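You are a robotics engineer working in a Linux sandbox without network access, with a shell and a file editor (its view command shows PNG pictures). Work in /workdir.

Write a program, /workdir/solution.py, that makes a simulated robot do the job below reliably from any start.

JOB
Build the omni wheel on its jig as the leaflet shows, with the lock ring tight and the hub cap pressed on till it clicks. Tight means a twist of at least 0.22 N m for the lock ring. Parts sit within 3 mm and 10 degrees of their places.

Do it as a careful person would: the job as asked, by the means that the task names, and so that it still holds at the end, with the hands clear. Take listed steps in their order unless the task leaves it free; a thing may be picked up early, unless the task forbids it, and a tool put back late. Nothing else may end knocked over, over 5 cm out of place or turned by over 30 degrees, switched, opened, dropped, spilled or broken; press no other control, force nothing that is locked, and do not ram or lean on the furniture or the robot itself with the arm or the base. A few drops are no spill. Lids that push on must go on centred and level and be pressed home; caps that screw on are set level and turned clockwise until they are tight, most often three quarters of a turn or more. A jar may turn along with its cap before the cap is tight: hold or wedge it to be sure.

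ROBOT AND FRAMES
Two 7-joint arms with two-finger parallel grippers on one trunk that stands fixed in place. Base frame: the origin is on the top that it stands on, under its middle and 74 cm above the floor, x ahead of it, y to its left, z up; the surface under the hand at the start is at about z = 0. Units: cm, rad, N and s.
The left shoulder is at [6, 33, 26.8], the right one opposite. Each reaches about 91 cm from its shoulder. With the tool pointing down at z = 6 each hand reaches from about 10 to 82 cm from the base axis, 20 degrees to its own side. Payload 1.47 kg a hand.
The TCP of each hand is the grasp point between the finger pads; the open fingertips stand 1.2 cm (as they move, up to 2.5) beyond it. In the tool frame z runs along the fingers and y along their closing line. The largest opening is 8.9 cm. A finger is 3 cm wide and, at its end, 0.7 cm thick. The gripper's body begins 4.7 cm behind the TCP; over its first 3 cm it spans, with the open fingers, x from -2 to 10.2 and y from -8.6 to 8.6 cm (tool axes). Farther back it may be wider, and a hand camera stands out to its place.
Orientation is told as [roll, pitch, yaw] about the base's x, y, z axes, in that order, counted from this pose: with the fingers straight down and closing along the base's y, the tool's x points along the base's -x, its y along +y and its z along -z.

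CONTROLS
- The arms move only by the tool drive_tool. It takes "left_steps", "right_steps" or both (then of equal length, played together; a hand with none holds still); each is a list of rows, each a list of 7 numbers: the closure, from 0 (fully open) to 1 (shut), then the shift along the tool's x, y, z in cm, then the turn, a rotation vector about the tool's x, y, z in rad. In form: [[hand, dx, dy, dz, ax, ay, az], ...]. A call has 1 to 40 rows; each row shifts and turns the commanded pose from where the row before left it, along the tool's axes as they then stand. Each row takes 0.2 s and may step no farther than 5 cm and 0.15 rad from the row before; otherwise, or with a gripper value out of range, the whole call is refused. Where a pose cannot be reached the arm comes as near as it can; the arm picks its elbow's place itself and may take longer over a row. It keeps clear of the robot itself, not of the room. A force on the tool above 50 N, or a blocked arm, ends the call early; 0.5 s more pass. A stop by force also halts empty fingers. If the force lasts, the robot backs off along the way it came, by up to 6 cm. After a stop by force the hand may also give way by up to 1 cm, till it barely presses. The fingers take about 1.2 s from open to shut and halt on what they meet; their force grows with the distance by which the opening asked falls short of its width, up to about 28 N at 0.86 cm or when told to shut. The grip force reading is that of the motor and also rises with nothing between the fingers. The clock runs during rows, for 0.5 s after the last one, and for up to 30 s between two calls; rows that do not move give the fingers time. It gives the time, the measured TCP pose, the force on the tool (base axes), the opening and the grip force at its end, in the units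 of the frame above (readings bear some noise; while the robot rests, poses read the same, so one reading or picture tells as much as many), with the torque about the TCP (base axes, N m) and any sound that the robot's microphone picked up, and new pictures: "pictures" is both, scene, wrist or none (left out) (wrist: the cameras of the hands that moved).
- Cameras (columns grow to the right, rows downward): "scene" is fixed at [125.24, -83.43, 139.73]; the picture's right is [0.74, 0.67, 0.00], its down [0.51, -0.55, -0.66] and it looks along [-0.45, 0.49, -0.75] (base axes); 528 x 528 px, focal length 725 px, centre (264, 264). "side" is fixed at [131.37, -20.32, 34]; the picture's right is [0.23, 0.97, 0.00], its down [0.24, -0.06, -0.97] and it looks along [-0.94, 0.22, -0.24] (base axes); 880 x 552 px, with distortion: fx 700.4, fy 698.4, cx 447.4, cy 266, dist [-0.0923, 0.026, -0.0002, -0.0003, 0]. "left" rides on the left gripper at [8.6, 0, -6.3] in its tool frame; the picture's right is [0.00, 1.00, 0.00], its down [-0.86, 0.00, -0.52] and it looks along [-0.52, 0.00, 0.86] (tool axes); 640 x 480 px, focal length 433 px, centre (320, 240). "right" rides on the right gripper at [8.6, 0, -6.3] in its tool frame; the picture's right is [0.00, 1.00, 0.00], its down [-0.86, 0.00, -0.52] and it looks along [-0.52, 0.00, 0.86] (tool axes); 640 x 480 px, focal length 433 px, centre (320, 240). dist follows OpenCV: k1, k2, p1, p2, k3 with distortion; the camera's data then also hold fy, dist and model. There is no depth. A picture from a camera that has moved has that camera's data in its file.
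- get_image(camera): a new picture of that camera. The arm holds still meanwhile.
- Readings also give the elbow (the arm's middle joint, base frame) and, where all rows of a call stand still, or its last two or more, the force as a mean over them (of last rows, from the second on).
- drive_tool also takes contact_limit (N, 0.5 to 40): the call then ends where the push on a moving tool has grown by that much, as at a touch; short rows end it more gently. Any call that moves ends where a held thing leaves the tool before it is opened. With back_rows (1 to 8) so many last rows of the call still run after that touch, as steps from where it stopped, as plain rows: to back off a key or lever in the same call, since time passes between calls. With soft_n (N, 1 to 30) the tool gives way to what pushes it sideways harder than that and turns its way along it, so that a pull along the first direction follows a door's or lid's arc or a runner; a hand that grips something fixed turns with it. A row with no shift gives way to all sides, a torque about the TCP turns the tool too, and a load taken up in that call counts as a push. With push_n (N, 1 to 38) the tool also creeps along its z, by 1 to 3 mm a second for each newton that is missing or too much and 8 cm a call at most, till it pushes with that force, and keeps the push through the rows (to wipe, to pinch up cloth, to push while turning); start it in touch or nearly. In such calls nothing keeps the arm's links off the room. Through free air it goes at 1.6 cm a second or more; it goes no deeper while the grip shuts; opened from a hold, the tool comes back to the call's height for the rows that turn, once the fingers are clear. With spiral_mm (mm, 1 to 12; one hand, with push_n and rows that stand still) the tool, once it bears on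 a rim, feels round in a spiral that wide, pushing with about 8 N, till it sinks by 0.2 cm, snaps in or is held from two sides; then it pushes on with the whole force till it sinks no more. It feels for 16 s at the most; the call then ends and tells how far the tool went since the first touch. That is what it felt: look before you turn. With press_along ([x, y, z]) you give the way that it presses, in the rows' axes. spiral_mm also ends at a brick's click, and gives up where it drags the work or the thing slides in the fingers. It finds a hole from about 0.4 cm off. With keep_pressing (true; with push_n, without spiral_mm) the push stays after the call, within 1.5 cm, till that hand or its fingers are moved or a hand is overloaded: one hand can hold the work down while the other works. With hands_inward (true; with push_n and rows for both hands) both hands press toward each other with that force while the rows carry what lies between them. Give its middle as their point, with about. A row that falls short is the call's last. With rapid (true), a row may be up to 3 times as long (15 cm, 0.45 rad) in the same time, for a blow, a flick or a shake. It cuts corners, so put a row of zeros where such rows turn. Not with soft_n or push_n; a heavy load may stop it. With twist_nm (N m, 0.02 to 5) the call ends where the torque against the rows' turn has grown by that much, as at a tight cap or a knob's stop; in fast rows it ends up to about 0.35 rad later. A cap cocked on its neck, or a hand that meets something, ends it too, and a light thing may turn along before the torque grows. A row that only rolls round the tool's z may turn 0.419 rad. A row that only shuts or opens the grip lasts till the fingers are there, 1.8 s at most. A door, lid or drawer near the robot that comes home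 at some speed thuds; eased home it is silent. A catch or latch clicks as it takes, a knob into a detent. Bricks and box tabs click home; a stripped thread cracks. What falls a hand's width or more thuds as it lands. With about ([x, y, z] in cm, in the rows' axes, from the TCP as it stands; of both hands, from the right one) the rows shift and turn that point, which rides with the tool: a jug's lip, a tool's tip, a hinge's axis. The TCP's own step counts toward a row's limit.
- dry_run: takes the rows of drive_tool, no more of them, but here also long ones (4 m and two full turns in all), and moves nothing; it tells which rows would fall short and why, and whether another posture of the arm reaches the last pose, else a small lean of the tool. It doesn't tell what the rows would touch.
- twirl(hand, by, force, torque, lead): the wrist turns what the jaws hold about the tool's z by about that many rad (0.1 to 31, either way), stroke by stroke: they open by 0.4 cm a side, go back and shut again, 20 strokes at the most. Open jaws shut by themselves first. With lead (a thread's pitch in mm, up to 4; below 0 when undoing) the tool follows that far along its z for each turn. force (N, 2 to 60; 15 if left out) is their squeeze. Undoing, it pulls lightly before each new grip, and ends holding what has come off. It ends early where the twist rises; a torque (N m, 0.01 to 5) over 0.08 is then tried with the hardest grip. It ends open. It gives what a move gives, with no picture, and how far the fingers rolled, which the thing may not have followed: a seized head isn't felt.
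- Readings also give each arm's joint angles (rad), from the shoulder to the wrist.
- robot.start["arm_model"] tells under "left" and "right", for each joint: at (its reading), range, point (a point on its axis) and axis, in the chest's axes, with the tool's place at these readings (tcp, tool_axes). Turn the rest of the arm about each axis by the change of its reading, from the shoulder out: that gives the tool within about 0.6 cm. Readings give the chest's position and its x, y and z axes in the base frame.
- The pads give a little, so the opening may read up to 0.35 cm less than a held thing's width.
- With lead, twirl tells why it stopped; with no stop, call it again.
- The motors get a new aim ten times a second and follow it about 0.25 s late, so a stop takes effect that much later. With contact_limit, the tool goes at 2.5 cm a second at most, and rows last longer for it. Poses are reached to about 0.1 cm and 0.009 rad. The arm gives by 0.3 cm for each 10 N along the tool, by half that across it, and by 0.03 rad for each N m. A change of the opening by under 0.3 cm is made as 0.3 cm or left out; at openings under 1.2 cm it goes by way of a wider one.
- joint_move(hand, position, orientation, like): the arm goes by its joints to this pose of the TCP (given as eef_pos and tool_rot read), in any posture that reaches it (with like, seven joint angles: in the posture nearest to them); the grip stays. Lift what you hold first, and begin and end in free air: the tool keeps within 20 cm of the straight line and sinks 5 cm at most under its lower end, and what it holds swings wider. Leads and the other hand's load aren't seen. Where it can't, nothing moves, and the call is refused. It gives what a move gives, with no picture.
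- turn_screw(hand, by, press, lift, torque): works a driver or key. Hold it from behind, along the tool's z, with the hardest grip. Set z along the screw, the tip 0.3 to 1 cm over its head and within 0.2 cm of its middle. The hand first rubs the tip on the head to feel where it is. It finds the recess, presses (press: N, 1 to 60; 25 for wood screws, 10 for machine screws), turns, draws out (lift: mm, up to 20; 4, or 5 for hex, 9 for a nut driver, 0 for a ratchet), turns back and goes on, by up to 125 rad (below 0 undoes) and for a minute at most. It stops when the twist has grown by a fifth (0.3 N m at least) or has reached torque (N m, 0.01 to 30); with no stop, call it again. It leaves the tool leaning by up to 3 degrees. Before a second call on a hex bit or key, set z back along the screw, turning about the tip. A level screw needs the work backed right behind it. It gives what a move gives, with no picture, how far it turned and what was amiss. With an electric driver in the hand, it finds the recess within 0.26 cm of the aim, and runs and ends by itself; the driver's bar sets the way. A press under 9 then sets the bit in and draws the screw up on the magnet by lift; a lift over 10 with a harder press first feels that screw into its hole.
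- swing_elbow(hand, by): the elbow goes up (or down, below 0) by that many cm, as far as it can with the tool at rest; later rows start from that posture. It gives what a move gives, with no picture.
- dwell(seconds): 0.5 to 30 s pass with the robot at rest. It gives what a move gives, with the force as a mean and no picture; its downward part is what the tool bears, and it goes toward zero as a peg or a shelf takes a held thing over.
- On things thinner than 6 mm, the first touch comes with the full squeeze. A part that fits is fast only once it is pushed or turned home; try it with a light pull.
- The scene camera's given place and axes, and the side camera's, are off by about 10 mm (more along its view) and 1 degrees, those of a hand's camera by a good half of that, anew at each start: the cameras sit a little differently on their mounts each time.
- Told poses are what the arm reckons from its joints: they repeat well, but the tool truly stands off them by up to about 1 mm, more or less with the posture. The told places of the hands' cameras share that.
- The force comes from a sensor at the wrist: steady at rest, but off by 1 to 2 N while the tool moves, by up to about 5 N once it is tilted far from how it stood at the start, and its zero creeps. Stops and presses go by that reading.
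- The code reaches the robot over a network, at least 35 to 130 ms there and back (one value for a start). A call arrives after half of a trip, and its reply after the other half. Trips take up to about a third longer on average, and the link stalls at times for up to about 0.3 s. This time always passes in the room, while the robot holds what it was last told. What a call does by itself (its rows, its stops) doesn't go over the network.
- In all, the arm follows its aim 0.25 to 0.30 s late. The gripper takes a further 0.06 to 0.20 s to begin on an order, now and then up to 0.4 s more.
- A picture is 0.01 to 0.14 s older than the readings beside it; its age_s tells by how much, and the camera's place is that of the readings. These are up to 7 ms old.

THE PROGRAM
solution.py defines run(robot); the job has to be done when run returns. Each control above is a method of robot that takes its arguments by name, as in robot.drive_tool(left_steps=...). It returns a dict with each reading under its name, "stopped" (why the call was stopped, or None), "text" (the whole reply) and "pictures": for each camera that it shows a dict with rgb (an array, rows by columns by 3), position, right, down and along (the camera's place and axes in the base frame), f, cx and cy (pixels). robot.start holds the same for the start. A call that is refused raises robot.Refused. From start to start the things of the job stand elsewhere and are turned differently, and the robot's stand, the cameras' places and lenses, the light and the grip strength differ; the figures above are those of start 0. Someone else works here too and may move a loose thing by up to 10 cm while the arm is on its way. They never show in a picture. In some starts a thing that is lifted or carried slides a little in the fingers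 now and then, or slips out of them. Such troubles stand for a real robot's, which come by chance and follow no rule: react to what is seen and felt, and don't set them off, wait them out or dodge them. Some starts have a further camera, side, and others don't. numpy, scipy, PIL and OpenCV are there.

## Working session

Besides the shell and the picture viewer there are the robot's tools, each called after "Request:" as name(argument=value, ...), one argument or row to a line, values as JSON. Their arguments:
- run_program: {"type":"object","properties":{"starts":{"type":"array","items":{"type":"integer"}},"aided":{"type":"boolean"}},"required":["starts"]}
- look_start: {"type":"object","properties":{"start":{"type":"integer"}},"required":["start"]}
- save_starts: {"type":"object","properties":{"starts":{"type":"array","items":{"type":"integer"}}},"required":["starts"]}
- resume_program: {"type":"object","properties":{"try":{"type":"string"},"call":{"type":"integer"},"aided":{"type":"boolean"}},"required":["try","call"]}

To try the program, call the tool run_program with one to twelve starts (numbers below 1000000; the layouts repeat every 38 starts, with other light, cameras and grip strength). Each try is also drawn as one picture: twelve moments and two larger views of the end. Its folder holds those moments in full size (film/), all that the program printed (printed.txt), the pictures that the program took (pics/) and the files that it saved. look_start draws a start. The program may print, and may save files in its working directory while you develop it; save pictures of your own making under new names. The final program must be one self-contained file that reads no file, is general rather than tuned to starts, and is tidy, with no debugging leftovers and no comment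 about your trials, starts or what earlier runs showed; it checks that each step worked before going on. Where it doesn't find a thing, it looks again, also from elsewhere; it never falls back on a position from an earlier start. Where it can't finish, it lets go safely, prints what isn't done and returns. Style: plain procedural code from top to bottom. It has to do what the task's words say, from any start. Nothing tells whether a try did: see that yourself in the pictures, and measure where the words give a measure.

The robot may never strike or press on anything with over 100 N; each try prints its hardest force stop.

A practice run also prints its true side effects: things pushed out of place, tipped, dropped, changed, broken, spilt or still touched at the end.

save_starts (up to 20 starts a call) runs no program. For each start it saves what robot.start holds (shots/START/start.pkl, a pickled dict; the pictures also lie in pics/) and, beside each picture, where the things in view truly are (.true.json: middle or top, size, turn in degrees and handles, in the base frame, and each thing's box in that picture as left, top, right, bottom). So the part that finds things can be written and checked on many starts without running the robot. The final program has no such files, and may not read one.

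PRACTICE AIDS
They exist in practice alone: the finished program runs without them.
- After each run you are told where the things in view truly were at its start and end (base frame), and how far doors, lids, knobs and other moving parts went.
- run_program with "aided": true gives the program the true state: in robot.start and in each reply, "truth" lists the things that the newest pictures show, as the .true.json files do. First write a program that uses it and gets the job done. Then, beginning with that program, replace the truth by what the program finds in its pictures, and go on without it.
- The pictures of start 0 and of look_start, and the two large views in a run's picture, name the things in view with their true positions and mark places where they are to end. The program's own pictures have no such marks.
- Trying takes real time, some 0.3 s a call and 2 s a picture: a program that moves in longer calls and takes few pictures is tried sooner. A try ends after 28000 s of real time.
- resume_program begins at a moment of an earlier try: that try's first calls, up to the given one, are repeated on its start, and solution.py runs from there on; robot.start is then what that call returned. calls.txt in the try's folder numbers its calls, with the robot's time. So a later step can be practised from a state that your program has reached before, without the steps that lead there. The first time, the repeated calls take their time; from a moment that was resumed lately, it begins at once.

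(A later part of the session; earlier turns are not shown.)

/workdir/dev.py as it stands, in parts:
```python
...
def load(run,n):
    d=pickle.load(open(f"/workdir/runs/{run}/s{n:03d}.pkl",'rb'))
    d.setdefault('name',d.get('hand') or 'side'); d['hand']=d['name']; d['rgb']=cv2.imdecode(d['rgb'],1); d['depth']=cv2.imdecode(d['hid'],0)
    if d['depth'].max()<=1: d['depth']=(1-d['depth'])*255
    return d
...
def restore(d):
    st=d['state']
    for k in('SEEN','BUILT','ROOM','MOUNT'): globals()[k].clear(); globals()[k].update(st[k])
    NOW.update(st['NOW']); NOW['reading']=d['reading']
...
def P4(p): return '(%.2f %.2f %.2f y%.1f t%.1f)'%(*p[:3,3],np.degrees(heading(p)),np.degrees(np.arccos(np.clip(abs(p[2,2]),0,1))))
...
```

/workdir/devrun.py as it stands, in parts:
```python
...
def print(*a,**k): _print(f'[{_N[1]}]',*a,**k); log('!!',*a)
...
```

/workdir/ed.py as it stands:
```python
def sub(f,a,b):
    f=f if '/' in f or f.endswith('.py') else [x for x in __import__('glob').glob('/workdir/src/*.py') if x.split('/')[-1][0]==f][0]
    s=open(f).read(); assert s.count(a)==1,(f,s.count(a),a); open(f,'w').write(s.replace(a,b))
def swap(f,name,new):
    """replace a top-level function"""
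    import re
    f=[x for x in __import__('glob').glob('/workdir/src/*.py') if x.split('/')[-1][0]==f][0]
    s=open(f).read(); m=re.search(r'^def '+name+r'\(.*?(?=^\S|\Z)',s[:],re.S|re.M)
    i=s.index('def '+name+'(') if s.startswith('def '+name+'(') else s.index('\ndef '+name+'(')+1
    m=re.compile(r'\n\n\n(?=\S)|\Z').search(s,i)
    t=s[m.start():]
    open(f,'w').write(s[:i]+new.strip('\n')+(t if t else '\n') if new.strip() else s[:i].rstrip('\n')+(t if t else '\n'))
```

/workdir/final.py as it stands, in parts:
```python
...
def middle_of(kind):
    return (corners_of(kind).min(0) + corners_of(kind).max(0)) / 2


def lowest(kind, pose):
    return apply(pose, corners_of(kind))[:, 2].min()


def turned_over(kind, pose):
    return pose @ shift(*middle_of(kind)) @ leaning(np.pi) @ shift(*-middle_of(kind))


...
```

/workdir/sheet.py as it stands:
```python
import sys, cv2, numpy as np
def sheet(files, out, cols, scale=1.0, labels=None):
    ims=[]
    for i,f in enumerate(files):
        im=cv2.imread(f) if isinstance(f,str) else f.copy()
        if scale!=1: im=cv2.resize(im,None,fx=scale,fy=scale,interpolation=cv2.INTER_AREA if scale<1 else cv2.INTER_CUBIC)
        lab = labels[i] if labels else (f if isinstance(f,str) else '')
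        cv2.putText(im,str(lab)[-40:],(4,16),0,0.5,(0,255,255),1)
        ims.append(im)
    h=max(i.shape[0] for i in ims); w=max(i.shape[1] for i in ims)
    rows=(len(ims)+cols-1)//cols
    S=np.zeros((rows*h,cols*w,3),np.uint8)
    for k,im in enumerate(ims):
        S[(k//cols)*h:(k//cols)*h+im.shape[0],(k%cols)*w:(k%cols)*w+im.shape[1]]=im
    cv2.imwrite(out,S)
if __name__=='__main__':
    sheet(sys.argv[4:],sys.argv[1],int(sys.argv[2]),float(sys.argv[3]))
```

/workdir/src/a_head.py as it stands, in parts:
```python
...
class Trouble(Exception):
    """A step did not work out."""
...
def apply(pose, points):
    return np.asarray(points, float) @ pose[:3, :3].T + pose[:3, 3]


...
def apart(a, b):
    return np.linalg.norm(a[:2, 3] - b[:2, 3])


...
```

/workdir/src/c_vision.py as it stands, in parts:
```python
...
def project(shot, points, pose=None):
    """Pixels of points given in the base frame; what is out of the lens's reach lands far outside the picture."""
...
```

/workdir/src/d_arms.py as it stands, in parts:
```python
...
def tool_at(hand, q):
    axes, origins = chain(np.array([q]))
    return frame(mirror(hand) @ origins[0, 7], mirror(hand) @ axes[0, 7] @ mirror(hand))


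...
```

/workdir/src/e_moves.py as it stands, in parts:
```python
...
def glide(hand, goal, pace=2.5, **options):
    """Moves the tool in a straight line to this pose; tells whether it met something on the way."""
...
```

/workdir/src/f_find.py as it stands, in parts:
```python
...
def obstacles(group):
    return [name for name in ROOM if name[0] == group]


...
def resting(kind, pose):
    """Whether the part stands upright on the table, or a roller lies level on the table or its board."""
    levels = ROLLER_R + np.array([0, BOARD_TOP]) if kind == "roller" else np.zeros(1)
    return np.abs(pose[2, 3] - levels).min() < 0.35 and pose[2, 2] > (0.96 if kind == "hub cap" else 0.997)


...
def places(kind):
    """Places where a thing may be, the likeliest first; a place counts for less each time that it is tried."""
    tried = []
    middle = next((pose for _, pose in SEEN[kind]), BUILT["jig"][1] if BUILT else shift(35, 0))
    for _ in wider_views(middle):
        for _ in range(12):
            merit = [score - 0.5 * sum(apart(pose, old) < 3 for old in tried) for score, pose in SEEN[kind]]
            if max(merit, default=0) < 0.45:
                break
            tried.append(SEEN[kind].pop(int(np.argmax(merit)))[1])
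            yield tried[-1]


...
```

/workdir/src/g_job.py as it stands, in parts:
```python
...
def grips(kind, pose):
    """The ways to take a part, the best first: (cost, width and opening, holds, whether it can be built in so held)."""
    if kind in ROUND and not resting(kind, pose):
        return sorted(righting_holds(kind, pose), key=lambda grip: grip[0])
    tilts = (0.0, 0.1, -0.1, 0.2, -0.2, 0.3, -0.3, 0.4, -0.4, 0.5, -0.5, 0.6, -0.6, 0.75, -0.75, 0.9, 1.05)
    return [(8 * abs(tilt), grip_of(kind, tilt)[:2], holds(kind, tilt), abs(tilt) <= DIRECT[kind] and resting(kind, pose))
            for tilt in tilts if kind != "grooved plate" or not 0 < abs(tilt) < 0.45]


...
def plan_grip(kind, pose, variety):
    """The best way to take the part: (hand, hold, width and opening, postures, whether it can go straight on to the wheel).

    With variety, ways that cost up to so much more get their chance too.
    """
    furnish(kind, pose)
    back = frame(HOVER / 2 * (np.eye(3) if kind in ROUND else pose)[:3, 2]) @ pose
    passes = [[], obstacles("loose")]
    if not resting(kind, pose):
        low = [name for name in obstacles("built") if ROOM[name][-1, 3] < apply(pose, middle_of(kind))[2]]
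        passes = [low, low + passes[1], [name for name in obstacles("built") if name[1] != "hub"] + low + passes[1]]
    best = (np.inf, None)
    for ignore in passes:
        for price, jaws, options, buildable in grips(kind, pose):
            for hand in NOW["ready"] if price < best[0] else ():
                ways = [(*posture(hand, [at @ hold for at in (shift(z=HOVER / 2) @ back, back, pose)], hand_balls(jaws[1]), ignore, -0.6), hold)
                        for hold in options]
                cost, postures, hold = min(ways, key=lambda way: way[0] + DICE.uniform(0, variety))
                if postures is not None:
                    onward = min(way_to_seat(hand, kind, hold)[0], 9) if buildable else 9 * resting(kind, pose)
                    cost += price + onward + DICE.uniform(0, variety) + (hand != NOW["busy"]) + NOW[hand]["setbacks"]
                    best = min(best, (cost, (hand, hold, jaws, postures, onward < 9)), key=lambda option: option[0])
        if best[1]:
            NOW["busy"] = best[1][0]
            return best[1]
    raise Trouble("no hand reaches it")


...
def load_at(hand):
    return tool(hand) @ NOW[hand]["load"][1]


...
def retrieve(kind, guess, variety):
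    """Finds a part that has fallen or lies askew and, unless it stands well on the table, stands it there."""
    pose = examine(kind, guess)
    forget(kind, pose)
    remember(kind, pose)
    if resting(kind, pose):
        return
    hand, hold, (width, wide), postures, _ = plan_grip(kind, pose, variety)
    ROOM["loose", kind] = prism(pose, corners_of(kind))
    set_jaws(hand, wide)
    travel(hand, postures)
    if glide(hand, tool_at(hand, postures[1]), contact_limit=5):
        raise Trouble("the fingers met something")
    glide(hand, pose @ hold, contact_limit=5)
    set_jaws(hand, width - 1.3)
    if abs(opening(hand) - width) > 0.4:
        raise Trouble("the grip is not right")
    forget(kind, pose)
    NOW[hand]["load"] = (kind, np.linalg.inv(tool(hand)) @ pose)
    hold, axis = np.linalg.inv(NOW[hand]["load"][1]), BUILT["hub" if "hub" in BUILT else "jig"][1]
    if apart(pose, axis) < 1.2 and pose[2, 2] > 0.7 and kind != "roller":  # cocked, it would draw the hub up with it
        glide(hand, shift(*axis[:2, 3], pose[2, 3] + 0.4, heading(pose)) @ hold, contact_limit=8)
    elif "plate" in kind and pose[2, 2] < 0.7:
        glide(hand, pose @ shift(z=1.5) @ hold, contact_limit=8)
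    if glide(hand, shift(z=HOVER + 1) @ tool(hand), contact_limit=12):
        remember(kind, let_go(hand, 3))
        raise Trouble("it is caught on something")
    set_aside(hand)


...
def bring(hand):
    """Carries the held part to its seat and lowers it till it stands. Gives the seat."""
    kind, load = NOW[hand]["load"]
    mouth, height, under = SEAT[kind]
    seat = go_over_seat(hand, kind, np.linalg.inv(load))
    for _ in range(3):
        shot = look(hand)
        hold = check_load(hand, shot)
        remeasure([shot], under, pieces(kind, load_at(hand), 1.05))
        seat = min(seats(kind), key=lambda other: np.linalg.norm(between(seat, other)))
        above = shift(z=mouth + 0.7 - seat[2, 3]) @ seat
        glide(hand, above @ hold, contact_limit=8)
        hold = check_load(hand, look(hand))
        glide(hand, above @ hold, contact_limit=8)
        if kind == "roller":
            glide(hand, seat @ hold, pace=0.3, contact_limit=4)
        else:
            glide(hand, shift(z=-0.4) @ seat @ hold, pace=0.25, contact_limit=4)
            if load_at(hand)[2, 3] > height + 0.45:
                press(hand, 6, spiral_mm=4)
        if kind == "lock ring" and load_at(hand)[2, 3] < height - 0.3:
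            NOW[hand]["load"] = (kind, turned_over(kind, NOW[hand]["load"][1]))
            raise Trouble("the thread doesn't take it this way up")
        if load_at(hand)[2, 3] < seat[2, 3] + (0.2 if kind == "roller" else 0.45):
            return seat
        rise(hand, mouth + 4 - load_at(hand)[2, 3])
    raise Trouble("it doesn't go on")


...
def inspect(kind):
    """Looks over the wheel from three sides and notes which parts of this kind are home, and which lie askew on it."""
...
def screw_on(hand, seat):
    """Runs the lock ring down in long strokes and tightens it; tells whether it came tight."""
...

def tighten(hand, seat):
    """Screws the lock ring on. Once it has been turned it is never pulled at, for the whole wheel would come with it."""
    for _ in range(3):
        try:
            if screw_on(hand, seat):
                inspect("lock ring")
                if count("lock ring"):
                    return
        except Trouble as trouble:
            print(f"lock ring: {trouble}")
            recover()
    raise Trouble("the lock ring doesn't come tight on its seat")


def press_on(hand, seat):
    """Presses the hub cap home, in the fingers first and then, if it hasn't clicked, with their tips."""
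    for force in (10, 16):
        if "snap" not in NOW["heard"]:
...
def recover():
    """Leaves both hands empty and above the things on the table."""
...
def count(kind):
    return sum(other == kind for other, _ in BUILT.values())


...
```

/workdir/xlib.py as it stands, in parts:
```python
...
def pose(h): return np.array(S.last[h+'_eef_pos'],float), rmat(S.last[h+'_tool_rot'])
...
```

```bash
cd /workdir; grep -v "hunt\|polish" runs/026_start0/log.txt | sed -n 12,60p | cut -c1-220
```

```text
[46 t=90 r=172]   fit seen_in_hand hub [13] (41.27 -13.47 0.00 y5.6 t0.6) 0.81   err -0.03 -0.07 0.00 yaw 1 
[49 t=97 r=177]     drive_tool {} (46.59 3.63 14.89 y66.2 t0.2) F [-0.3, 0.7, -0.5] T [-0.1, -0.04, -0.01] heard: thud
[50 t=99 r=178] !! hub: INJECTED r=4.6 fast=False
[61 t=115 r=188]   fit judge hub [14, 15, 16] (49.97 6.39 2.75 y0.9 t5.3) 0.21   err 3.47 2.99 1.75 yaw 30 
[61 t=115 r=188] judge hub False None
[83 t=156 r=359] examine hub mid [46.52  3.4   3.7 ] tilt 0 truth [([46.5, 3.4, 3.8], 0)]
[83 t=156 r=360] plan_grip hub (46.52 3.41 0.90 y-28.8 t0.3) right lean 0.00 direct True q [ 0.73  0.52  0.    1.93 -0.    0.69  1.78]
[87 t=180 r=370]     drive_tool {'contact_limit': 5} (46.58 3.32 4.63 y-60.3 t0.4) F [-0.1, -0.2, -0.6] T [-0.02, -0.01, -0.01] stopped in row 2 (right hand): touch
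[88 t=182 r=370] !! hub: the grip is not right
[112 t=226 r=513] examine hub mid [46.52  3.39  3.69] tilt 0 truth [([46.5, 3.4, 3.8], 0)]
[112 t=226 r=513] plan_grip hub (46.51 3.39 0.89 y30.6 t0.2) right lean 0.00 direct True q [ 0.73  0.52  0.    1.93 -0.    0.69  2.3 ]
[116 t=250 r=523]     drive_tool {'contact_limit': 5} (46.46 3.39 4.49 y-89.9 t0.3) F [-0.6, -0.3, 1.6] T [0.0, -0.02, -0.01] stopped in row 2 (right hand): touch
[117 t=252 r=525] !! hub: the grip is not right
[141 t=297 r=676] examine hub mid [46.72  3.39  3.71] tilt 0 truth [([46.7, 3.4, 3.8], 0)]
[141 t=297 r=677] plan_grip hub (46.72 3.39 0.91 y-149.3 t0.2) right lean 0.00 direct True q [ 0.73  0.52  0.    1.93 -0.    0.69  1.25]
[145 t=321 r=688]     drive_tool {'contact_limit': 5} (46.71 3.36 5.33 y-30.0 t0.2) F [-1.0, -0.8, -0.2] T [-0.09, -0.03, -0.02] stopped in row 2 (right hand): touch
[146 t=323 r=690] !! hub: the grip is not right
[169 t=365 r=781] examine hub mid [46.72  3.42  3.75] tilt 0 truth [([46.7, 3.4, 3.8], 0)]
[169 t=365 r=782] plan_grip hub (46.71 3.43 0.95 y90.8 t0.3) right lean 0.00 direct True q [ 0.73  0.52  0.    1.93 -0.    0.7   1.25]
[173 t=387 r=792]     drive_tool {'contact_limit': 5} (46.70 3.32 5.21 y-30.0 t0.1) F [-0.6, -1.1, -1.2] T [-0.12, 0.05, -0.03] stopped in row 2 (right hand): touch
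[174 t=389 r=794] !! hub: the grip is not right
[197 t=434 r=900] examine hub mid [46.68  3.4   3.72] tilt 0 truth [([46.7, 3.4, 3.8], 0)]
[197 t=434 r=900] plan_grip hub (46.67 3.40 0.92 y150.6 t0.1) right lean 0.00 direct True q [ 0.73  0.52  0.    1.93 -0.    0.69 -1.36]
[201 t=458 r=914]     drive_tool {'contact_limit': 5} (46.62 3.37 4.72 y120.1 t0.1) F [-2.0, -0.2, 0.4] T [-0.04, -0.09, 0.01] stopped in row 2 (right hand): the force on the tool passed its limit at 50 N (the readings a
[202 t=460 r=915] !! hub: the grip is not right
[226 t=502 r=988] examine hub mid [46.67  3.41  3.74] tilt 0 truth [([46.7, 3.4, 3.8], 0)]
[226 t=502 r=988] plan_grip hub (46.67 3.42 0.94 y150.8 t0.2) right lean -0.00 direct True q [ 0.73  0.52 -0.    1.93  0.    0.69 -0.32]
[236 t=538 r=1015]     drive_tool {'contact_limit': 3} (50.38 -4.61 2.57 y60.0 t0.1) F [-0.3, 0.4, 0.2] T [-0.05, -0.11, -0.01] stopped in row 10 (right hand): touch
[238 t=541 r=1017] let_go (50.36 -4.58 -0.03 y150.8 t0.2) up 1.00 tool (50.34 -4.72 11.56 y60.0 t0.0)
[238 t=541 r=1018] plan_grip hub (50.36 -4.58 -0.00 y150.8 t0.0) right lean -0.00 direct True q [ 0.57  0.46 -0.    2.01  0.    0.67  1.6 ]
[242 t=546 r=1023]   fit locate hub [53] (50.39 -4.67 0.00 y-29.4 t0.0) 0.86   err -0.01 -0.07 0.00 yaw -0 
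[242 t=546 r=1023] plan_grip hub (50.39 -4.67 0.00 y-29.4 t0.0) right lean 0.00 direct True q [ 0.57  0.46  0.    2.01 -0.    0.67  0.56]
[247 t=553 r=1028]   fit take hub [53, 54] (50.35 -4.63 -0.09 y-29.3 t0.0) 0.87   err -0.05 -0.03 -0.09 yaw -0 
[247 t=553 r=1028]   fit take hub [54] (50.40 -4.62 0.00 y-29.2 t0.0) 0.88   err 0.00 -0.02 0.00 yaw -0 
[252 t=559 r=1033]   fit take hub [55] (50.38 -4.64 0.00 y-29.3 t0.0) 0.77   err -0.02 -0.04 0.00 yaw -0 
[252 t=559 r=1033]   fit seen_in_hand hub [55] (50.38 -4.64 -0.03 y-29.3 t0.5) 0.77   err -0.02 -0.04 -0.03 yaw -0 
[252 t=559 r=1033]   fit seen_in_hand hub [55] (50.38 -4.64 -0.03 y-29.2 t0.5) 0.77   err -0.02 -0.04 -0.03 yaw -0 
[256 t=563 r=1037]   fit seen_in_hand hub [56] (50.02 6.60 9.81 y0.1 t0.7) 0.84   err 0.02 -0.00 0.01 yaw 0 
[256 t=563 r=1038]   fit seen_in_hand hub [56] (50.02 6.60 9.81 y0.1 t0.7) 0.83   err 0.02 -0.00 0.01 yaw 0 
[256 t=563 r=1038] check_load [-0.01  0.02  0.03  0.    0.   -0.  ] w 2.8
[256 t=563 r=1038]   fit remeasure jig [56] (49.99 6.50 0.00 y-0.0 t0.0) 0.99  
[259 t=566 r=1040]   fit seen_in_hand hub [57] (50.05 6.47 4.53 y0.1 t0.6) 0.77   err 0.05 -0.03 0.03 yaw 0 
[259 t=566 r=1040]   fit seen_in_hand hub [57] (50.05 6.47 4.53 y0.1 t0.6) 0.77   err 0.05 -0.03 0.03 yaw 0 
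[259 t=566 r=1040] check_load [ 0.   -0.   -0.03  0.    0.   -0.  ] w 2.8
[261 t=569 r=1044]     drive_tool {'contact_limit': 4} (50.07 6.52 6.58 y30.2 t0.1) F [-1.3, -0.5, 0.5] T [0.02, -0.15, 0.0] stopped in row 10 (right hand): touch
[261 t=569 r=1044] bring (49.99 6.50 2.50 y-0.0 t0.0) part (50.05 6.49 2.45 y0.2 t0.1) q [ 0.71  0.59  0.02  1.7  -0.02  0.84  0.22]
[263 t=572 r=1046] let_go (50.05 6.49 2.45 y0.2 t0.1) up 1.00 tool (50.00 6.52 12.55 y30.2 t0.1)
[273 t=586 r=1057]   fit judge hub [58, 59, 60] (50.04 6.49 2.42 y1.0 t0.2) 0.76   err 0.04 -0.01 -0.08 yaw 1 
[273 t=586 r=1057] judge hub True [ 0.04 -0.   -0.08  0.   -0.    0.02]
```

```bash
cd /workdir; grep -v "hunt\|polish" runs/026_start27/log.txt | grep -n "lock ring" | cut -c1-220 | head -70
```

```text
450:[880 t=1538 r=2133] examine lock ring mid [ 14.81 -42.18   0.64] tilt 178 truth [([14.8, -42.2, 0.6], 0)]
451:[880 t=1538 r=2134] plan_grip lock ring (14.81 -42.16 1.20 y-110.2 t2.0) right lean 2.61 direct True q [-0.9  -0.28 -0.01  3.01  0.08  0.91  0.07]
456:[922 t=1612 r=2214] examine lock ring mid [ 19.91 -20.05   2.27] tilt 91 truth [([19.9, -20.0, 2.3], 90)]
457:[922 t=1612 r=2214] plan_grip lock ring (19.90 -19.49 2.27 y-179.9 t89.5) left lean 1.58 direct True q [ 1.31  0.52 -0.    1.92 -0.    0.71 -0.25]
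462:[973 t=1705 r=2306] examine lock ring mid [ 20.07 -18.15   0.63] tilt 2 truth []
463:[973 t=1705 r=2307] plan_grip lock ring (20.05 -18.15 0.00 y79.4 t0.0) left lean -0.00 direct True q [ 1.3   0.5   0.    2.   -0.    0.64  1.12]
464:[978 t=1719 r=2315]   fit locate lock ring [191] (20.14 -18.15 0.00 y0.0 t0.0) 0.98  
465:[978 t=1719 r=2315] plan_grip lock ring (20.14 -18.15 0.00 y0.0 t0.0) left lean -0.00 direct True q [ 1.3   0.5  -0.    2.    0.    0.64 -0.27]
466:[983 t=1725 r=2320]   fit take lock ring [191, 192] (20.10 -18.16 -0.08 y0.0 t0.0) 0.88  
467:[983 t=1725 r=2320]   fit take lock ring [192] (20.09 -18.24 0.00 y0.0 t0.0) 0.91  
468:[988 t=1731 r=2325]   fit take lock ring [193] (20.09 -18.23 0.00 y0.0 t0.0) 0.81   err -0.01 0.07 0.00 tilt 180 
469:[988 t=1731 r=2325]   fit seen_in_hand lock ring [193] (20.09 -18.27 0.05 y0.0 t1.5) 0.81   err -0.01 0.03 0.05 tilt 180 
470:[988 t=1731 r=2325]   fit seen_in_hand lock ring [193] (20.09 -18.28 0.05 y0.0 t1.5) 0.81   err -0.01 0.02 0.05 tilt 180 
471:[992 t=1735 r=2330]   fit seen_in_hand lock ring [194] (31.43 -25.22 11.85 y15.8 t2.0) 0.75   err 0.03 -0.12 0.25 tilt 180 
472:[992 t=1735 r=2330]   fit seen_in_hand lock ring [194] (31.43 -25.20 11.80 y15.8 t1.4) 0.77   err 0.03 -0.10 0.20 tilt 180 
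479:[995 t=1738 r=2333]   fit seen_in_hand lock ring [195] (31.42 -24.99 8.85 y15.8 t1.2) 0.79   err 0.02 0.01 0.05 tilt 180 
480:[995 t=1738 r=2334]   fit seen_in_hand lock ring [195] (31.43 -25.00 8.86 y15.8 t1.2) 0.78   err 0.03 0.00 0.06 tilt 180 
482:[997 t=1741 r=2340] !! lock ring: the thread doesn't take it this way up
487:[1033 t=1794 r=2389] examine lock ring mid [ 19.6  -19.16   0.6 ] tilt 179 truth []
488:[1033 t=1794 r=2389] plan_grip lock ring (19.61 -19.16 1.16 y169.4 t1.1) left lean 2.62 direct True q [ 1.66  0.54 -0.21  1.99 -0.65  0.68 -1.14]
491:[1076 t=1872 r=2464] examine lock ring mid [ 19.93 -18.24   2.26] tilt 90 truth [([20.0, -18.3, 2.2], 90)]
492:[1076 t=1872 r=2464] plan_grip lock ring (20.20 -17.75 2.26 y-29.3 t89.9) left lean 1.57 direct True q [ 1.31  0.47  0.    1.99 -0.    0.68 -0.78]
495:[1122 t=1955 r=2539] examine lock ring mid [ 19.25 -19.39   0.61] tilt 1 truth [([19.3, -19.5, 0.6], 0)]
496:[1122 t=1955 r=2540] plan_grip lock ring (19.24 -19.39 0.00 y-38.8 t0.0) left lean 0.00 direct True q [ 1.32  0.53  0.    1.95 -0.    0.66  1.69]
497:[1127 t=1968 r=2551]   fit locate lock ring [214] (19.33 -19.34 0.00 y0.0 t0.0) 1.00   err 0.03 0.16 0.00 
498:[1127 t=1968 r=2553] plan_grip lock ring (19.33 -19.34 0.00 y0.0 t0.0) left lean 0.00 direct True q [ 1.32  0.53  0.    1.95 -0.    0.66  0.8 ]
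499:[1132 t=1975 r=2559]   fit take lock ring [214, 215] (19.31 -19.37 -0.06 y0.0 t0.0) 0.87   err 0.01 0.13 -0.06 
500:[1132 t=1975 r=2559]   fit take lock ring [215] (19.34 -19.42 0.00 y0.0 t0.0) 0.91   err 0.04 0.08 0.00 
501:[1137 t=1981 r=2565]   fit take lock ring [216] (19.39 -19.34 0.00 y0.0 t0.0) 0.75   err -0.01 0.06 0.00 
502:[1137 t=1981 r=2565]   fit seen_in_hand lock ring [216] (19.50 -19.40 0.13 y-0.0 t2.1) 0.75   err 0.10 0.00 0.13 
503:[1137 t=1981 r=2565]   fit seen_in_hand lock ring [216] (19.49 -19.40 0.12 y-0.0 t1.9) 0.76   err 0.09 0.00 0.12 
505:[1138 t=1983 r=2567] !! lock ring: it slipped out of the fingers
506:[1163 t=2024 r=2612] examine lock ring mid [ 19.01 -19.49   0.6 ] tilt 1 truth [([19.1, -19.6, 0.6], 0)]
507:[1285 t=2155 r=2765] !! Stopped: the lock ring could not be put on.
508:[1285 t=2155 r=2765] !! Not put on: lock ring, hub cap.
```

```bash
cd /workdir; grep -v "hunt\|polish" runs/026_start15/log.txt | sed -n '/cover plate done/,$p' | cut -c1-250 | head -60; grep -h "^.*bring (.* 6.90 " runs/02[0-6]*/log.txt | sed 's/.*part (\S* \S* \(\S*\).*/\1/' | sort | tr '\n' ' '
```

```text
[725 t=1214 r=1697] mount =========== cover plate done
[725 t=1214 r=1697] !! LIE
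[746 t=1246 r=1733] examine lock ring mid [ 21.73 -58.22   0.61] tilt 179 truth [([21.7, -58.3, 0.6], 0)]
[746 t=1246 r=1733] plan_grip lock ring (21.73 -58.21 1.17 y-87.9 t1.3) right lean 2.62 direct True q [-1.11  0.19 -0.03  2.46  0.25  0.97  0.23]
[760 t=1283 r=1776]     drive_tool {'contact_limit': 3} (18.84 -17.35 2.45 y-89.9 t60.3) F [-1.9, -0.3, 0.3] T [0.02, -0.15, 0.23] stopped in row 10 (right hand): touch
[762 t=1286 r=1779] let_go (18.89 -19.05 2.39 y-1.8 t89.9) up -0.00 tool (18.85 -17.37 11.41 y-89.8 t60.1)
[784 t=1317 r=1816] examine lock ring mid [ 18.85 -19.7    2.26] tilt 90 truth [([18.8, -19.6, 2.3], 90)]
[784 t=1317 r=1817] plan_grip lock ring (18.84 -19.14 2.27 y-179.0 t89.8) left lean 1.32 direct True q [ 1.35  0.68  0.01  1.6  -0.06  1.1  -0.17]
[800 t=1356 r=1854]     drive_tool {'contact_limit': 3} (21.01 -16.87 2.49 y-120.1 t60.2) F [-0.2, 0.4, 0.3] T [-0.03, 0.03, 0.04] stopped in row 9 (left hand): touch
[802 t=1359 r=1856] let_go (20.40 -17.93 0.84 y84.9 t15.7) up 0.96 tool (20.97 -16.84 11.44 y-120.0 t60.2)
[807 t=1368 r=1863] refused left [ 1.35  0.23 -0.07  1.47 -0.03  1.45 -0.93] [ 1.47  0.36 -0.    1.41  0.    1.37 -1.  ] [ 2.14 -0.45  0.02  1.1   0.02  2.49  1.56]
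[808 t=1368 r=1864] refused left [ 1.38  0.28 -0.03  1.44 -0.02  1.43 -0.95] [ 1.43  0.32 -0.02  1.43 -0.01  1.39 -0.98] [ 2.14 -0.45  0.02  1.1   0.02  2.49  1.56]
[816 t=1382 r=1874] refused left [ 0.92  0.23  0.03  1.68 -0.    1.23 -1.44] [ 1.5   0.25  0.    1.57 -0.    1.32 -1.28] [ 1.89 -0.45  0.04  1.1   0.03  2.49  1.54]
[819 t=1386 r=1877] refused left [ 1.28  0.25  0.09  1.6  -0.02  1.3  -1.31] [ 1.5   0.25  0.    1.57 -0.    1.32 -1.28] [ 1.89 -0.45  0.04  1.1   0.03  2.49  1.54]
[845 t=1427 r=1920] examine lock ring mid [ 20.46 -18.07   0.61] tilt 1 truth [([20.4, -18.0, 0.6], 180)]
[845 t=1427 r=1920] plan_grip lock ring (20.46 -18.08 0.00 y63.8 t0.0) left lean -0.00 direct True q [ 1.29  0.5  -0.    1.99 -0.    0.65  0.31]
[850 t=1439 r=1930]   fit locate lock ring [175] (20.49 -18.14 0.00 y0.0 t0.0) 0.98   err 0.09 -0.14 0.00 tilt 180 
[850 t=1439 r=1930] plan_grip lock ring (20.49 -18.14 0.00 y0.0 t0.0) left lean 0.00 direct True q [ 1.29  0.5  -0.    1.99  0.    0.65  1.82]
[855 t=1445 r=1936]   fit take lock ring [175, 176] (20.44 -18.09 -0.08 y0.0 t0.0) 0.77   err 0.04 -0.09 -0.08 tilt 180 
[855 t=1445 r=1936]   fit take lock ring [176] (20.47 -18.03 0.00 y0.0 t0.0) 0.83   err 0.07 -0.03 0.00 tilt 180 
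[860 t=1451 r=1942]   fit take lock ring [177] (20.44 -18.09 0.00 y0.0 t0.0) 0.69   err 0.04 -0.09 0.00 tilt 180 
[860 t=1451 r=1942]   fit seen_in_hand lock ring [177] (20.57 -18.02 0.16 y-0.0 t2.0) 0.72   err 0.17 -0.02 0.16 tilt 180 
[860 t=1451 r=1942]   fit seen_in_hand lock ring [177] (20.57 -18.02 0.15 y0.0 t1.9) 0.71   err 0.17 -0.02 0.15 tilt 180 
[864 t=1456 r=1948]   fit seen_in_hand lock ring [178] (31.68 -24.97 12.28 y14.4 t1.4) 0.70   err 0.18 0.03 0.18 tilt 180 
[864 t=1456 r=1948]   fit seen_in_hand lock ring [178] (31.68 -24.98 12.27 y14.4 t1.1) 0.73   err 0.18 0.02 0.17 tilt 180 
[864 t=1456 r=1948] check_load [ 0.   -0.01 -0.01 -0.   -0.    0.  ] w 4.45
[864 t=1456 r=1948]   fit remeasure cover plate [178] (31.70 -25.12 4.60 y89.6 t0.0) 0.64   err 0.10 -0.12 0.00 yaw -0 
[864 t=1456 r=1948]   fit remeasure cover plate [178] (31.70 -25.12 4.60 y89.6 t0.0) 0.61   err 0.10 -0.12 0.00 yaw -0 
[864 t=1456 r=1948]   fit remeasure cover plate [178] (31.70 -25.12 4.60 y89.6 t0.0) 0.66   err 0.10 -0.12 0.00 yaw -0 
[864 t=1456 r=1948]   fit remeasure cover plate [178] (31.70 -25.12 4.60 y89.7 t0.0) 0.62   err 0.10 -0.12 0.00 yaw -0 
[864 t=1456 r=1948]   fit remeasure cover plate [178] (31.70 -25.12 4.60 y89.7 t0.0) 0.62   err 0.10 -0.12 0.00 yaw -0 
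[867 t=1458 r=1952]   fit seen_in_hand lock ring [179] (31.78 -25.04 8.96 y14.4 t1.6) 0.72   err 0.08 -0.04 0.16 tilt 180 
[867 t=1458 r=1952]   fit seen_in_hand lock ring [179] (31.77 -25.04 8.95 y14.4 t1.6) 0.73   err 0.07 -0.04 0.15 tilt 180 
[867 t=1458 r=1952] check_load [ 0.   -0.01  0.04 -0.   -0.    0.  ] w 4.45
[869 t=1461 r=1958]     drive_tool {'contact_limit': 4} (31.74 -24.95 9.81 y44.4 t0.2) F [-1.3, 0.8, -0.3] T [-0.1, 0.07, 0.01] stopped in row 9 (left hand): touch
[869 t=1461 r=1958] bring (31.70 -25.12 6.90 y14.6 t0.0) part (31.69 -25.12 7.25 y14.4 t0.3) q [ 1.17  0.69 -0.02  1.45  0.02  1.01  1.92]
[915 t=1545 r=2165]     twirl {} (31.58 -25.07 8.71 y-112.6 t0.2) F [0.1, 0.1, 0.3] T [-0.04, 0.03, 0.03] fingers rolled: 6.301 | strokes: 3
[919 t=1579 r=2254]     twirl {} (31.51 -24.93 8.81 y-166.0 t0.2) F [0.0, 0.4, 0.0] T [-0.09, 0.01, 0.03] fingers rolled: 6.301 | strokes: 3
[923 t=1622 r=2354]     twirl {} (31.48 -24.99 8.72 y-78.7 t0.3) F [0.1, 0.3, 0.0] T [-0.06, 0.04, 0.03] fingers rolled: 6.301 | strokes: 4
[927 t=1655 r=2427]     twirl {} (31.65 -25.01 8.68 y-87.4 t0.1) F [0.4, 0.6, -0.1] T [-0.1, 0.08, 0.03] fingers rolled: 6.301 | strokes: 4
[931 t=1689 r=2507]     twirl {} (31.54 -24.89 8.88 y-102.5 t0.8) F [0.1, 0.5, -0.3] T [-0.1, 0.05, 0.04] fingers rolled: 6.301 | strokes: 4
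[935 t=1723 r=2602]     twirl {} (31.55 -24.95 8.73 y-129.8 t0.4) F [0.3, 0.5, -0.1] T [-0.1, 0.07, 0.02] fingers rolled: 6.301 | strokes: 4
[939 t=1755 r=2682]     twirl {} (31.56 -25.00 8.75 y176.8 t0.1) F [0.2, 0.5, -0.3] T [-0.1, 0.06, 0.04] fingers rolled: 6.301 | strokes: 3
[944 t=1800 r=2781]     twirl {} (31.66 -24.95 8.61 y-96.3 t0.8) F [0.1, 0.6, -0.4] T [-0.12, 0.04, 0.03] fingers rolled: 6.301 | strokes: 4
[995 t=1888 r=2971]     twirl {} (31.52 -24.96 8.61 y-41.8 t0.4) F [0.2, 0.4, -0.3] T [-0.1, 0.06, 0.02] fingers rolled: 6.301 | strokes: 3
[999 t=1911 r=3033]     twirl {} (31.58 -24.96 8.70 y149.7 t0.2) F [0.0, 0.5, -0.5] T [-0.1, 0.04, 0.03] fingers rolled: 6.301 | strokes: 3
[1004 t=1955 r=3115]     twirl {} (31.56 -24.88 8.84 y-96.4 t0.6) F [0.2, 0.4, -0.3] T [-0.09, 0.07, 0.02] fingers rolled: 6.301 | strokes: 4
[1008 t=1989 r=3202]     twirl {} (31.64 -25.04 8.69 y-106.3 t0.3) F [0.0, 0.6, -0.3] T [-0.14, 0.04, 0.04] fingers rolled: 6.301 | strokes: 4
[1012 t=2022 r=3285]     twirl {} (31.45 -24.93 8.75 y-131.8 t0.5) F [0.0, 0.6, -0.4] T [-0.13, 0.03, 0.04] fingers rolled: 6.301 | strokes: 4
[1016 t=2055 r=3365]     twirl {} (31.60 -25.00 8.80 y176.4 t0.6) F [0.0, 0.3, -0.2] T [-0.08, 0.03, 0.04] fingers rolled: 6.301 | strokes: 3
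[1021 t=2101 r=3458]     twirl {} (31.64 -24.99 8.63 y-96.3 t0.5) F [0.1, 0.3, -0.3] T [-0.08, 0.07, 0.06] fingers rolled: 6.301 | strokes: 4
[1025 t=2134 r=3547]     twirl {} (31.55 -25.01 8.81 y-105.9 t0.4) F [-0.1, 0.5, -0.3] T [-0.1, 0.02, 0.05] fingers rolled: 6.301 | strokes: 4
[1075 t=2221 r=3745]     twirl {} (31.61 -24.99 8.57 y-41.7 t0.8) F [-0.1, 0.3, 0.0] T [-0.07, 0.03, 0.05] fingers rolled: 6.301 | strokes: 3
[1079 t=2244 r=3817]     twirl {} (31.53 -24.98 8.65 y150.4 t0.6) F [-0.1, 0.6, 0.2] T [-0.09, 0.03, 0.04] fingers rolled: 6.301 | strokes: 3
[1084 t=2288 r=3937]     twirl {} (31.60 -24.89 8.82 y-96.5 t1.3) F [0.1, 0.5, 0.0] T [-0.1, 0.08, 0.05] fingers rolled: 6.301 | strokes: 4
[1088 t=2322 r=4015]     twirl {} (31.68 -24.98 8.77 y-107.3 t0.3) F [-0.4, 0.4, -0.2] T [-0.08, -0.01, 0.05] fingers rolled: 6.301 | strokes: 4
[1092 t=2356 r=4092]     twirl {} (31.56 -25.03 8.72 y-134.8 t0.2) F [-0.3, 0.2, -0.1] T [-0.06, 0.02, 0.06] fingers rolled: 6.301 | strokes: 4
[1096 t=2390 r=4149]     twirl {} (31.62 -25.03 8.79 y170.0 t0.5) F [0.0, 0.4, 0.0] T [-0.09, 0.06, 0.06] fingers rolled: 6.301 | strokes: 3
[1101 t=2434 r=4220]     twirl {} (31.58 -24.94 8.79 y-96.9 t0.6) F [-0.2, 0.3, 0.1] T [-0.06, 0.01, 0.05] fingers rolled: 6.301 | strokes: 4
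[1105 t=2468 r=4281]     twirl {} (31.54 -25.02 8.77 y-107.0 t0.2) F [-0.1, 0.2, -0.1] T [-0.03, 0.02, 0.05] fingers rolled: 6.301 | strokes: 4
6.86 6.87 6.88 6.89 6.89 6.89 6.90 6.90 6.90 6.91 6.92 6.92 6.94 6.94 6.95 6.96 6.97 7.25 7.25 
```

```bash
cd /workdir; cat > /tmp/e4.py <<'E'
from ed import *
sub('g','''    if kind in ROUND and not resting(kind, pose):
        return''','''    if kind in ROUND and not resting(kind, pose) and (kind != "hub" or pose[2, 2] < 0.9):
        return''')
sub('g','''        low = [name for name in obstacles("built") if ROOM[name][-1, 3] < apply(pose, middle_of(kind))[2]]
        passes = [low, low + passes[1], [name for name in obstacles("built") if name[1] != "hub"] + low + passes[1]]
''','''        under, low = ([name for name in obstacles("built") if ROOM[name][-1, 3] < level]
                      for level in (lowest(kind, pose) + 0.5, apply(pose, middle_of(kind))[2]))
        most = low + [name for name in obstacles("built") if name[1] != "hub"]
        passes = [under] + [some + obstacles("loose") for some in (under, low, most)]
''')
sub('g','''    if glide(hand, tool_at(hand, postures[1]), contact_limit=5):
        raise Trouble("the fingers met something")
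    glide(hand, pose @ hold, contact_limit=5)
''','''    if glide(hand, tool_at(hand, postures[1]), contact_limit=5):
        raise Trouble("the fingers met something")
    glide(hand, pose @ hold, pace=0.25, contact_limit=4)
''')
sub('g','''            if load_at(hand)[2, 3] > height + 0.45:
''','''            if load_at(hand)[2, 3] > height + (0.2 if kind == "lock ring" else 0.45):
''')
swap('g','tighten','''
def tighten(hand, seat):
    """Screws the lock ring on and gives its pose. It isn't pulled at, for the whole wheel might come with it.

    Only a ring that spins freely on the cover plate is given up as loose: it lies the wrong way up.
    """
    for _ in range(3):
        try:
            tight = screw_on(hand, seat)
            inspect("lock ring")
            if count("lock ring"):
                return BUILT["lock ring"][1] if tight else turned_over(*BUILT.pop("lock ring"))
        except Trouble as trouble:
            print(f"lock ring: {trouble}")
            recover()
    raise Trouble("the lock ring doesn't come tight on its seat")
''')
sub('g','''            tighten(hand, seat)
''','''            seat = tighten(hand, seat)
''')
sub('f','''[score - 0.5 * sum(apart(pose, old) < 3 for old in tried) for''','''[score - min(3.0, 0.5 * sum(apart(pose, old) < 3 for old in tried)) for''')
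E
PYTHONPATH=. python3 /tmp/e4.py; grep -v "hunt\|polish" runs/026_start22/log.txt | sed -n 5,70p | cut -c1-220; ls runs/026_start22 | head -3
```

```text
[41 t=90 r=166] plan_grip hub (17.55 -21.03 0.00 y0.0 t0.0) left lean -0.00 direct True q [ 1.36  0.53  0.    1.9  -0.    0.72 -2.3 ]
[50 t=108 r=183]   fit locate hub [11] (15.73 -22.37 0.00 y-19.4 t0.0) 0.72   err 0.03 0.13 0.00 yaw 1 
[50 t=108 r=184] plan_grip hub (15.73 -22.37 0.00 y-19.4 t0.0) left lean 0.00 direct True q [ 1.4   0.55  0.    1.85 -0.    0.74  1.58]
[56 t=119 r=191]   fit take hub [11, 12] (15.75 -22.44 -0.08 y-19.7 t0.0) 0.79   err 0.05 0.06 -0.08 yaw 0 
[56 t=119 r=191]   fit take hub [12] (15.79 -22.44 0.00 y-19.1 t0.0) 0.90   err 0.09 0.06 0.00 yaw 1 
[61 t=125 r=196]   fit take hub [13] (15.75 -22.52 0.00 y-18.5 t0.0) 0.88   err 0.05 -0.02 0.00 yaw 1 
[61 t=125 r=196]   fit seen_in_hand hub [13] (15.77 -22.51 -0.03 y-18.5 t0.8) 0.92   err 0.07 -0.01 -0.03 yaw 1 
[61 t=125 r=196]   fit seen_in_hand hub [13] (15.77 -22.51 -0.03 y-18.4 t0.8) 0.93   err 0.07 -0.01 -0.03 yaw 1 
[62 t=127 r=197]     drive_tool {} (15.82 -22.41 13.04 y11.1 t0.3) F [0.1, 0.2, -0.7] T [-0.03, 0.0, 0.0] stopped in row 4 (left hand): the held thing left the tool
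[62 t=127 r=197] !! hub: it slipped out of the fingers
[216 t=505 r=951] !! hub: it is not to be seen there
[216 t=505 r=956] !! hub: no hand reaches it
[216 t=505 r=968] !! hub: no hand reaches it
[218 t=505 r=984] !! hub: no hand reaches it
[218 t=505 r=986] !! hub: no hand reaches it
[218 t=505 r=989] !! hub: no hand reaches it
[218 t=505 r=996] plan_grip hub (9.36 -25.11 0.00 y0.0 t0.0) right lean -0.60 direct False q [ 1.4  -0.4   0.01  3.06 -0.1   1.08 -0.09]
[224 t=546 r=1014] refused right [ 1.83 -0.72  0.04  2.14 -0.09  2.03 -0.98] [ 1.37 -0.76  0.05  2.95 -0.06  1.54 -0.15] [-2.45 -0.45  0.03  1.75  0.01  1.85 -1.62]
[228 t=551 r=1017] refused right [ 1.43 -0.74  0.08  2.78 -0.06  1.64 -0.34] [ 1.37 -0.76  0.05  2.95 -0.06  1.54 -0.15] [-2.45 -0.45  0.03  1.75  0.01  1.85 -1.62]
[228 t=551 r=1017] !! hub: joint_move was refused: it found no way there; nothing moved
[234 t=555 r=1028] !! hub: no hand reaches it
[234 t=555 r=1032] !! hub: no hand reaches it
[250 t=579 r=1065] !! hub: no hand reaches it
[250 t=579 r=1071] !! hub: no hand reaches it
[301 t=653 r=1175] !! hub: no hand reaches it
[306 t=661 r=1189] !! hub: no hand reaches it
[317 t=677 r=1220] !! hub: no hand reaches it
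[327 t=693 r=1243] !! hub: no hand reaches it
[343 t=715 r=1276] !! Stopped: the hub could not be put on.
[343 t=715 r=1276] !! Not put on: hub, grooved plate, roller, cover plate, lock ring, hub cap.
[343 t=715 r=1276] end
calls.txt
film
film.png
```

```bash
cd /workdir; grep "hunt\|polish" runs/026_start22/log.txt | cut -c1-200 | head -40; cat > /tmp/c5.py <<'E'
import sys,time,re; sys.path.insert(0,'/workdir')
exec(open('/workdir/dev.py').read())
ims=[]
for n in range(14,20):
    d=load('026_start22',n); restore(d); MOUNT[d['name']]=d['mount']
    im=((d['rgb'][:,:,::-1]/255.)**.7*270).clip(0,255).astype(np.uint8).copy()
    im[d['depth']<255]=im[d['depth']<255]*[1,.8,.8]
    uv=project(d,np.array([[6.3,-23.3,2.]]))[0]; cv2.circle(im,tuple(int(x) for x in uv),40,(0,0,255),1)
    ims.append(im); print(n,d['name'],P4(d['camera']),[t for t in d['reading']['truth'] if t['name']=='wheel hub'])
cv2.imwrite('/tmp/o.png',np.vstack([np.hstack(ims[:3]),np.hstack(ims[3:])]))
E
python3 /tmp/c5.py
```

```text
[82 t=159 r=243] hunt hub 0.73 mid [  8.74 -22.     3.06] tilt 11 truth [([6.3, -23.3, 1.6], 108)]
[82 t=159 r=249] hunt hub 0.72 mid [  8.6  -21.98   3.19] tilt 17 truth [([6.3, -23.3, 1.6], 108)]
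[82 t=159 r=270] polish hub [14, 15, 16] 0.80 mid [  6.51 -23.24   1.41] tilt 108 truth [([6.3, -23.3, 1.6], 108)]
[82 t=159 r=297] polish hub [14, 15, 16] 0.80 mid [  6.49 -23.24   1.42] tilt 108 truth [([6.3, -23.3, 1.6], 108)]
[116 t=244 r=424] hunt hub 0.36 mid [  6.09 -22.58   3.24] tilt 20 truth [([6.3, -23.3, 1.6], 108)]
[116 t=244 r=429] hunt hub 0.45 mid [  6.88 -23.63   2.36] tilt 142 truth [([6.3, -23.3, 1.6], 108)]
[116 t=244 r=445] polish hub [17, 18, 19] 0.57 mid [  6.51 -23.43   1.66] tilt 108 truth [([6.3, -23.3, 1.6], 108)]
[116 t=244 r=460] polish hub [17, 18, 19] 0.57 mid [  6.51 -23.43   1.66] tilt 108 truth [([6.3, -23.3, 1.6], 108)]
[142 t=330 r=674] hunt hub 0.32 mid [ 10.4  -22.33   2.83] tilt 5 truth [([6.3, -23.3, 1.6], 108)]
[142 t=330 r=678] hunt hub 0.57 mid [ 10.34 -22.76   1.36] tilt 109 truth [([6.3, -23.3, 1.6], 108)]
[142 t=330 r=695] polish hub [20, 21, 22] 0.38 mid [ 10.73 -23.14   2.84] tilt 71 truth [([6.3, -23.3, 1.6], 108)]
[142 t=330 r=710] polish hub [20, 21, 22] 0.30 mid [  9.28 -23.71   2.66] tilt 66 truth [([6.3, -23.3, 1.6], 108)]
[165 t=385 r=766] hunt hub 0.13 mid [ 11.53 -22.79   3.22] tilt 18 truth [([6.3, -23.3, 1.6], 108)]
[165 t=385 r=768] hunt hub 0.29 mid [ 10.18 -22.92   1.39] tilt 113 truth [([6.3, -23.3, 1.6], 108)]
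[165 t=385 r=780] polish hub [23, 24, 25] 0.32 mid [ 10.47 -23.07   2.68] tilt 73 truth [([6.3, -23.3, 1.6], 108)]
[188 t=430 r=829] hunt hub 0.23 mid [ 11.33 -21.54   3.03] tilt 10 truth [([6.3, -23.3, 1.6], 108)]
[188 t=430 r=835] hunt hub 0.33 mid [  7.59 -21.55   1.57] tilt 116 truth [([6.3, -23.3, 1.6], 108)]
[188 t=430 r=847] polish hub [26, 27, 28] 0.29 mid [  9.76 -22.41   2.17] tilt 91 truth [([6.3, -23.3, 1.6], 108)]
[188 t=430 r=863] polish hub [26, 27, 28] 0.86 mid [  6.43 -23.25   1.35] tilt 108 truth [([6.3, -23.3, 1.6], 108)]
[216 t=505 r=945] hunt hub 0.07 mid [  6.41 -26.79   4.09] tilt 41 truth [([6.3, -23.3, 1.6], 108)]
[216 t=505 r=947] hunt hub 0.21 mid [  6.61 -22.35   1.76] tilt 117 truth [([6.3, -23.3, 1.6], 108)]
[216 t=505 r=951] polish hub [29, 30, 31] 0.58 mid [  6.59 -23.34   1.72] tilt 107 truth [([6.3, -23.3, 1.6], 108)]
14 left (35.47 -21.05 34.53 y-85.6 t31.0) [{'name': 'wheel hub', 'centre': [6.3, -23.3, 1.6], 'size': [4.3, 4.3, 5.6], 'yaw': 122.0, 'tilt': 108, 'foot_top_z': [-2.0, 5.3]}]
15 left (6.40 -5.29 34.47 y28.8 t31.3) [{'name': 'wheel hub', 'centre': [6.3, -23.3, 1.6], 'size': [4.3, 4.3, 5.6], 'yaw': 122.0, 'tilt': 108, 'foot_top_z': [-2.0, 5.3]}]
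16 left (10.48 -29.81 38.86 y143.2 t14.0) [{'name': 'wheel hub', 'centre': [6.3, -23.3, 1.6], 'size': [4.3, 4.3, 5.6], 'yaw': 122.0, 'tilt': 108, 'foot_top_z': [-2.0, 5.3]}]
17 left (6.18 -21.94 25.60 y-161.3 t3.5) [{'name': 'wheel hub', 'centre': [6.3, -23.3, 1.6], 'size': [4.3, 4.3, 5.6], 'yaw': 122.0, 'tilt': 108, 'foot_top_z': [-2.0, 5.3]}]
18 left (-11.30 -21.40 17.58 y84.0 t48.2) [{'name': 'wheel hub', 'centre': [6.3, -23.3, 1.6], 'size': [4.3, 4.3, 5.6], 'yaw': 122.0, 'tilt': 108, 'foot_top_z': [-2.0, 5.3]}]
19 left (15.73 -7.90 17.59 y-30.8 t48.2) [{'name': 'wheel hub', 'centre': [6.3, -23.3, 1.6], 'size': [4.3, 4.3, 5.6], 'yaw': 122.0, 'tilt': 108, 'foot_top_z': [-2.0, 5.3]}]
```

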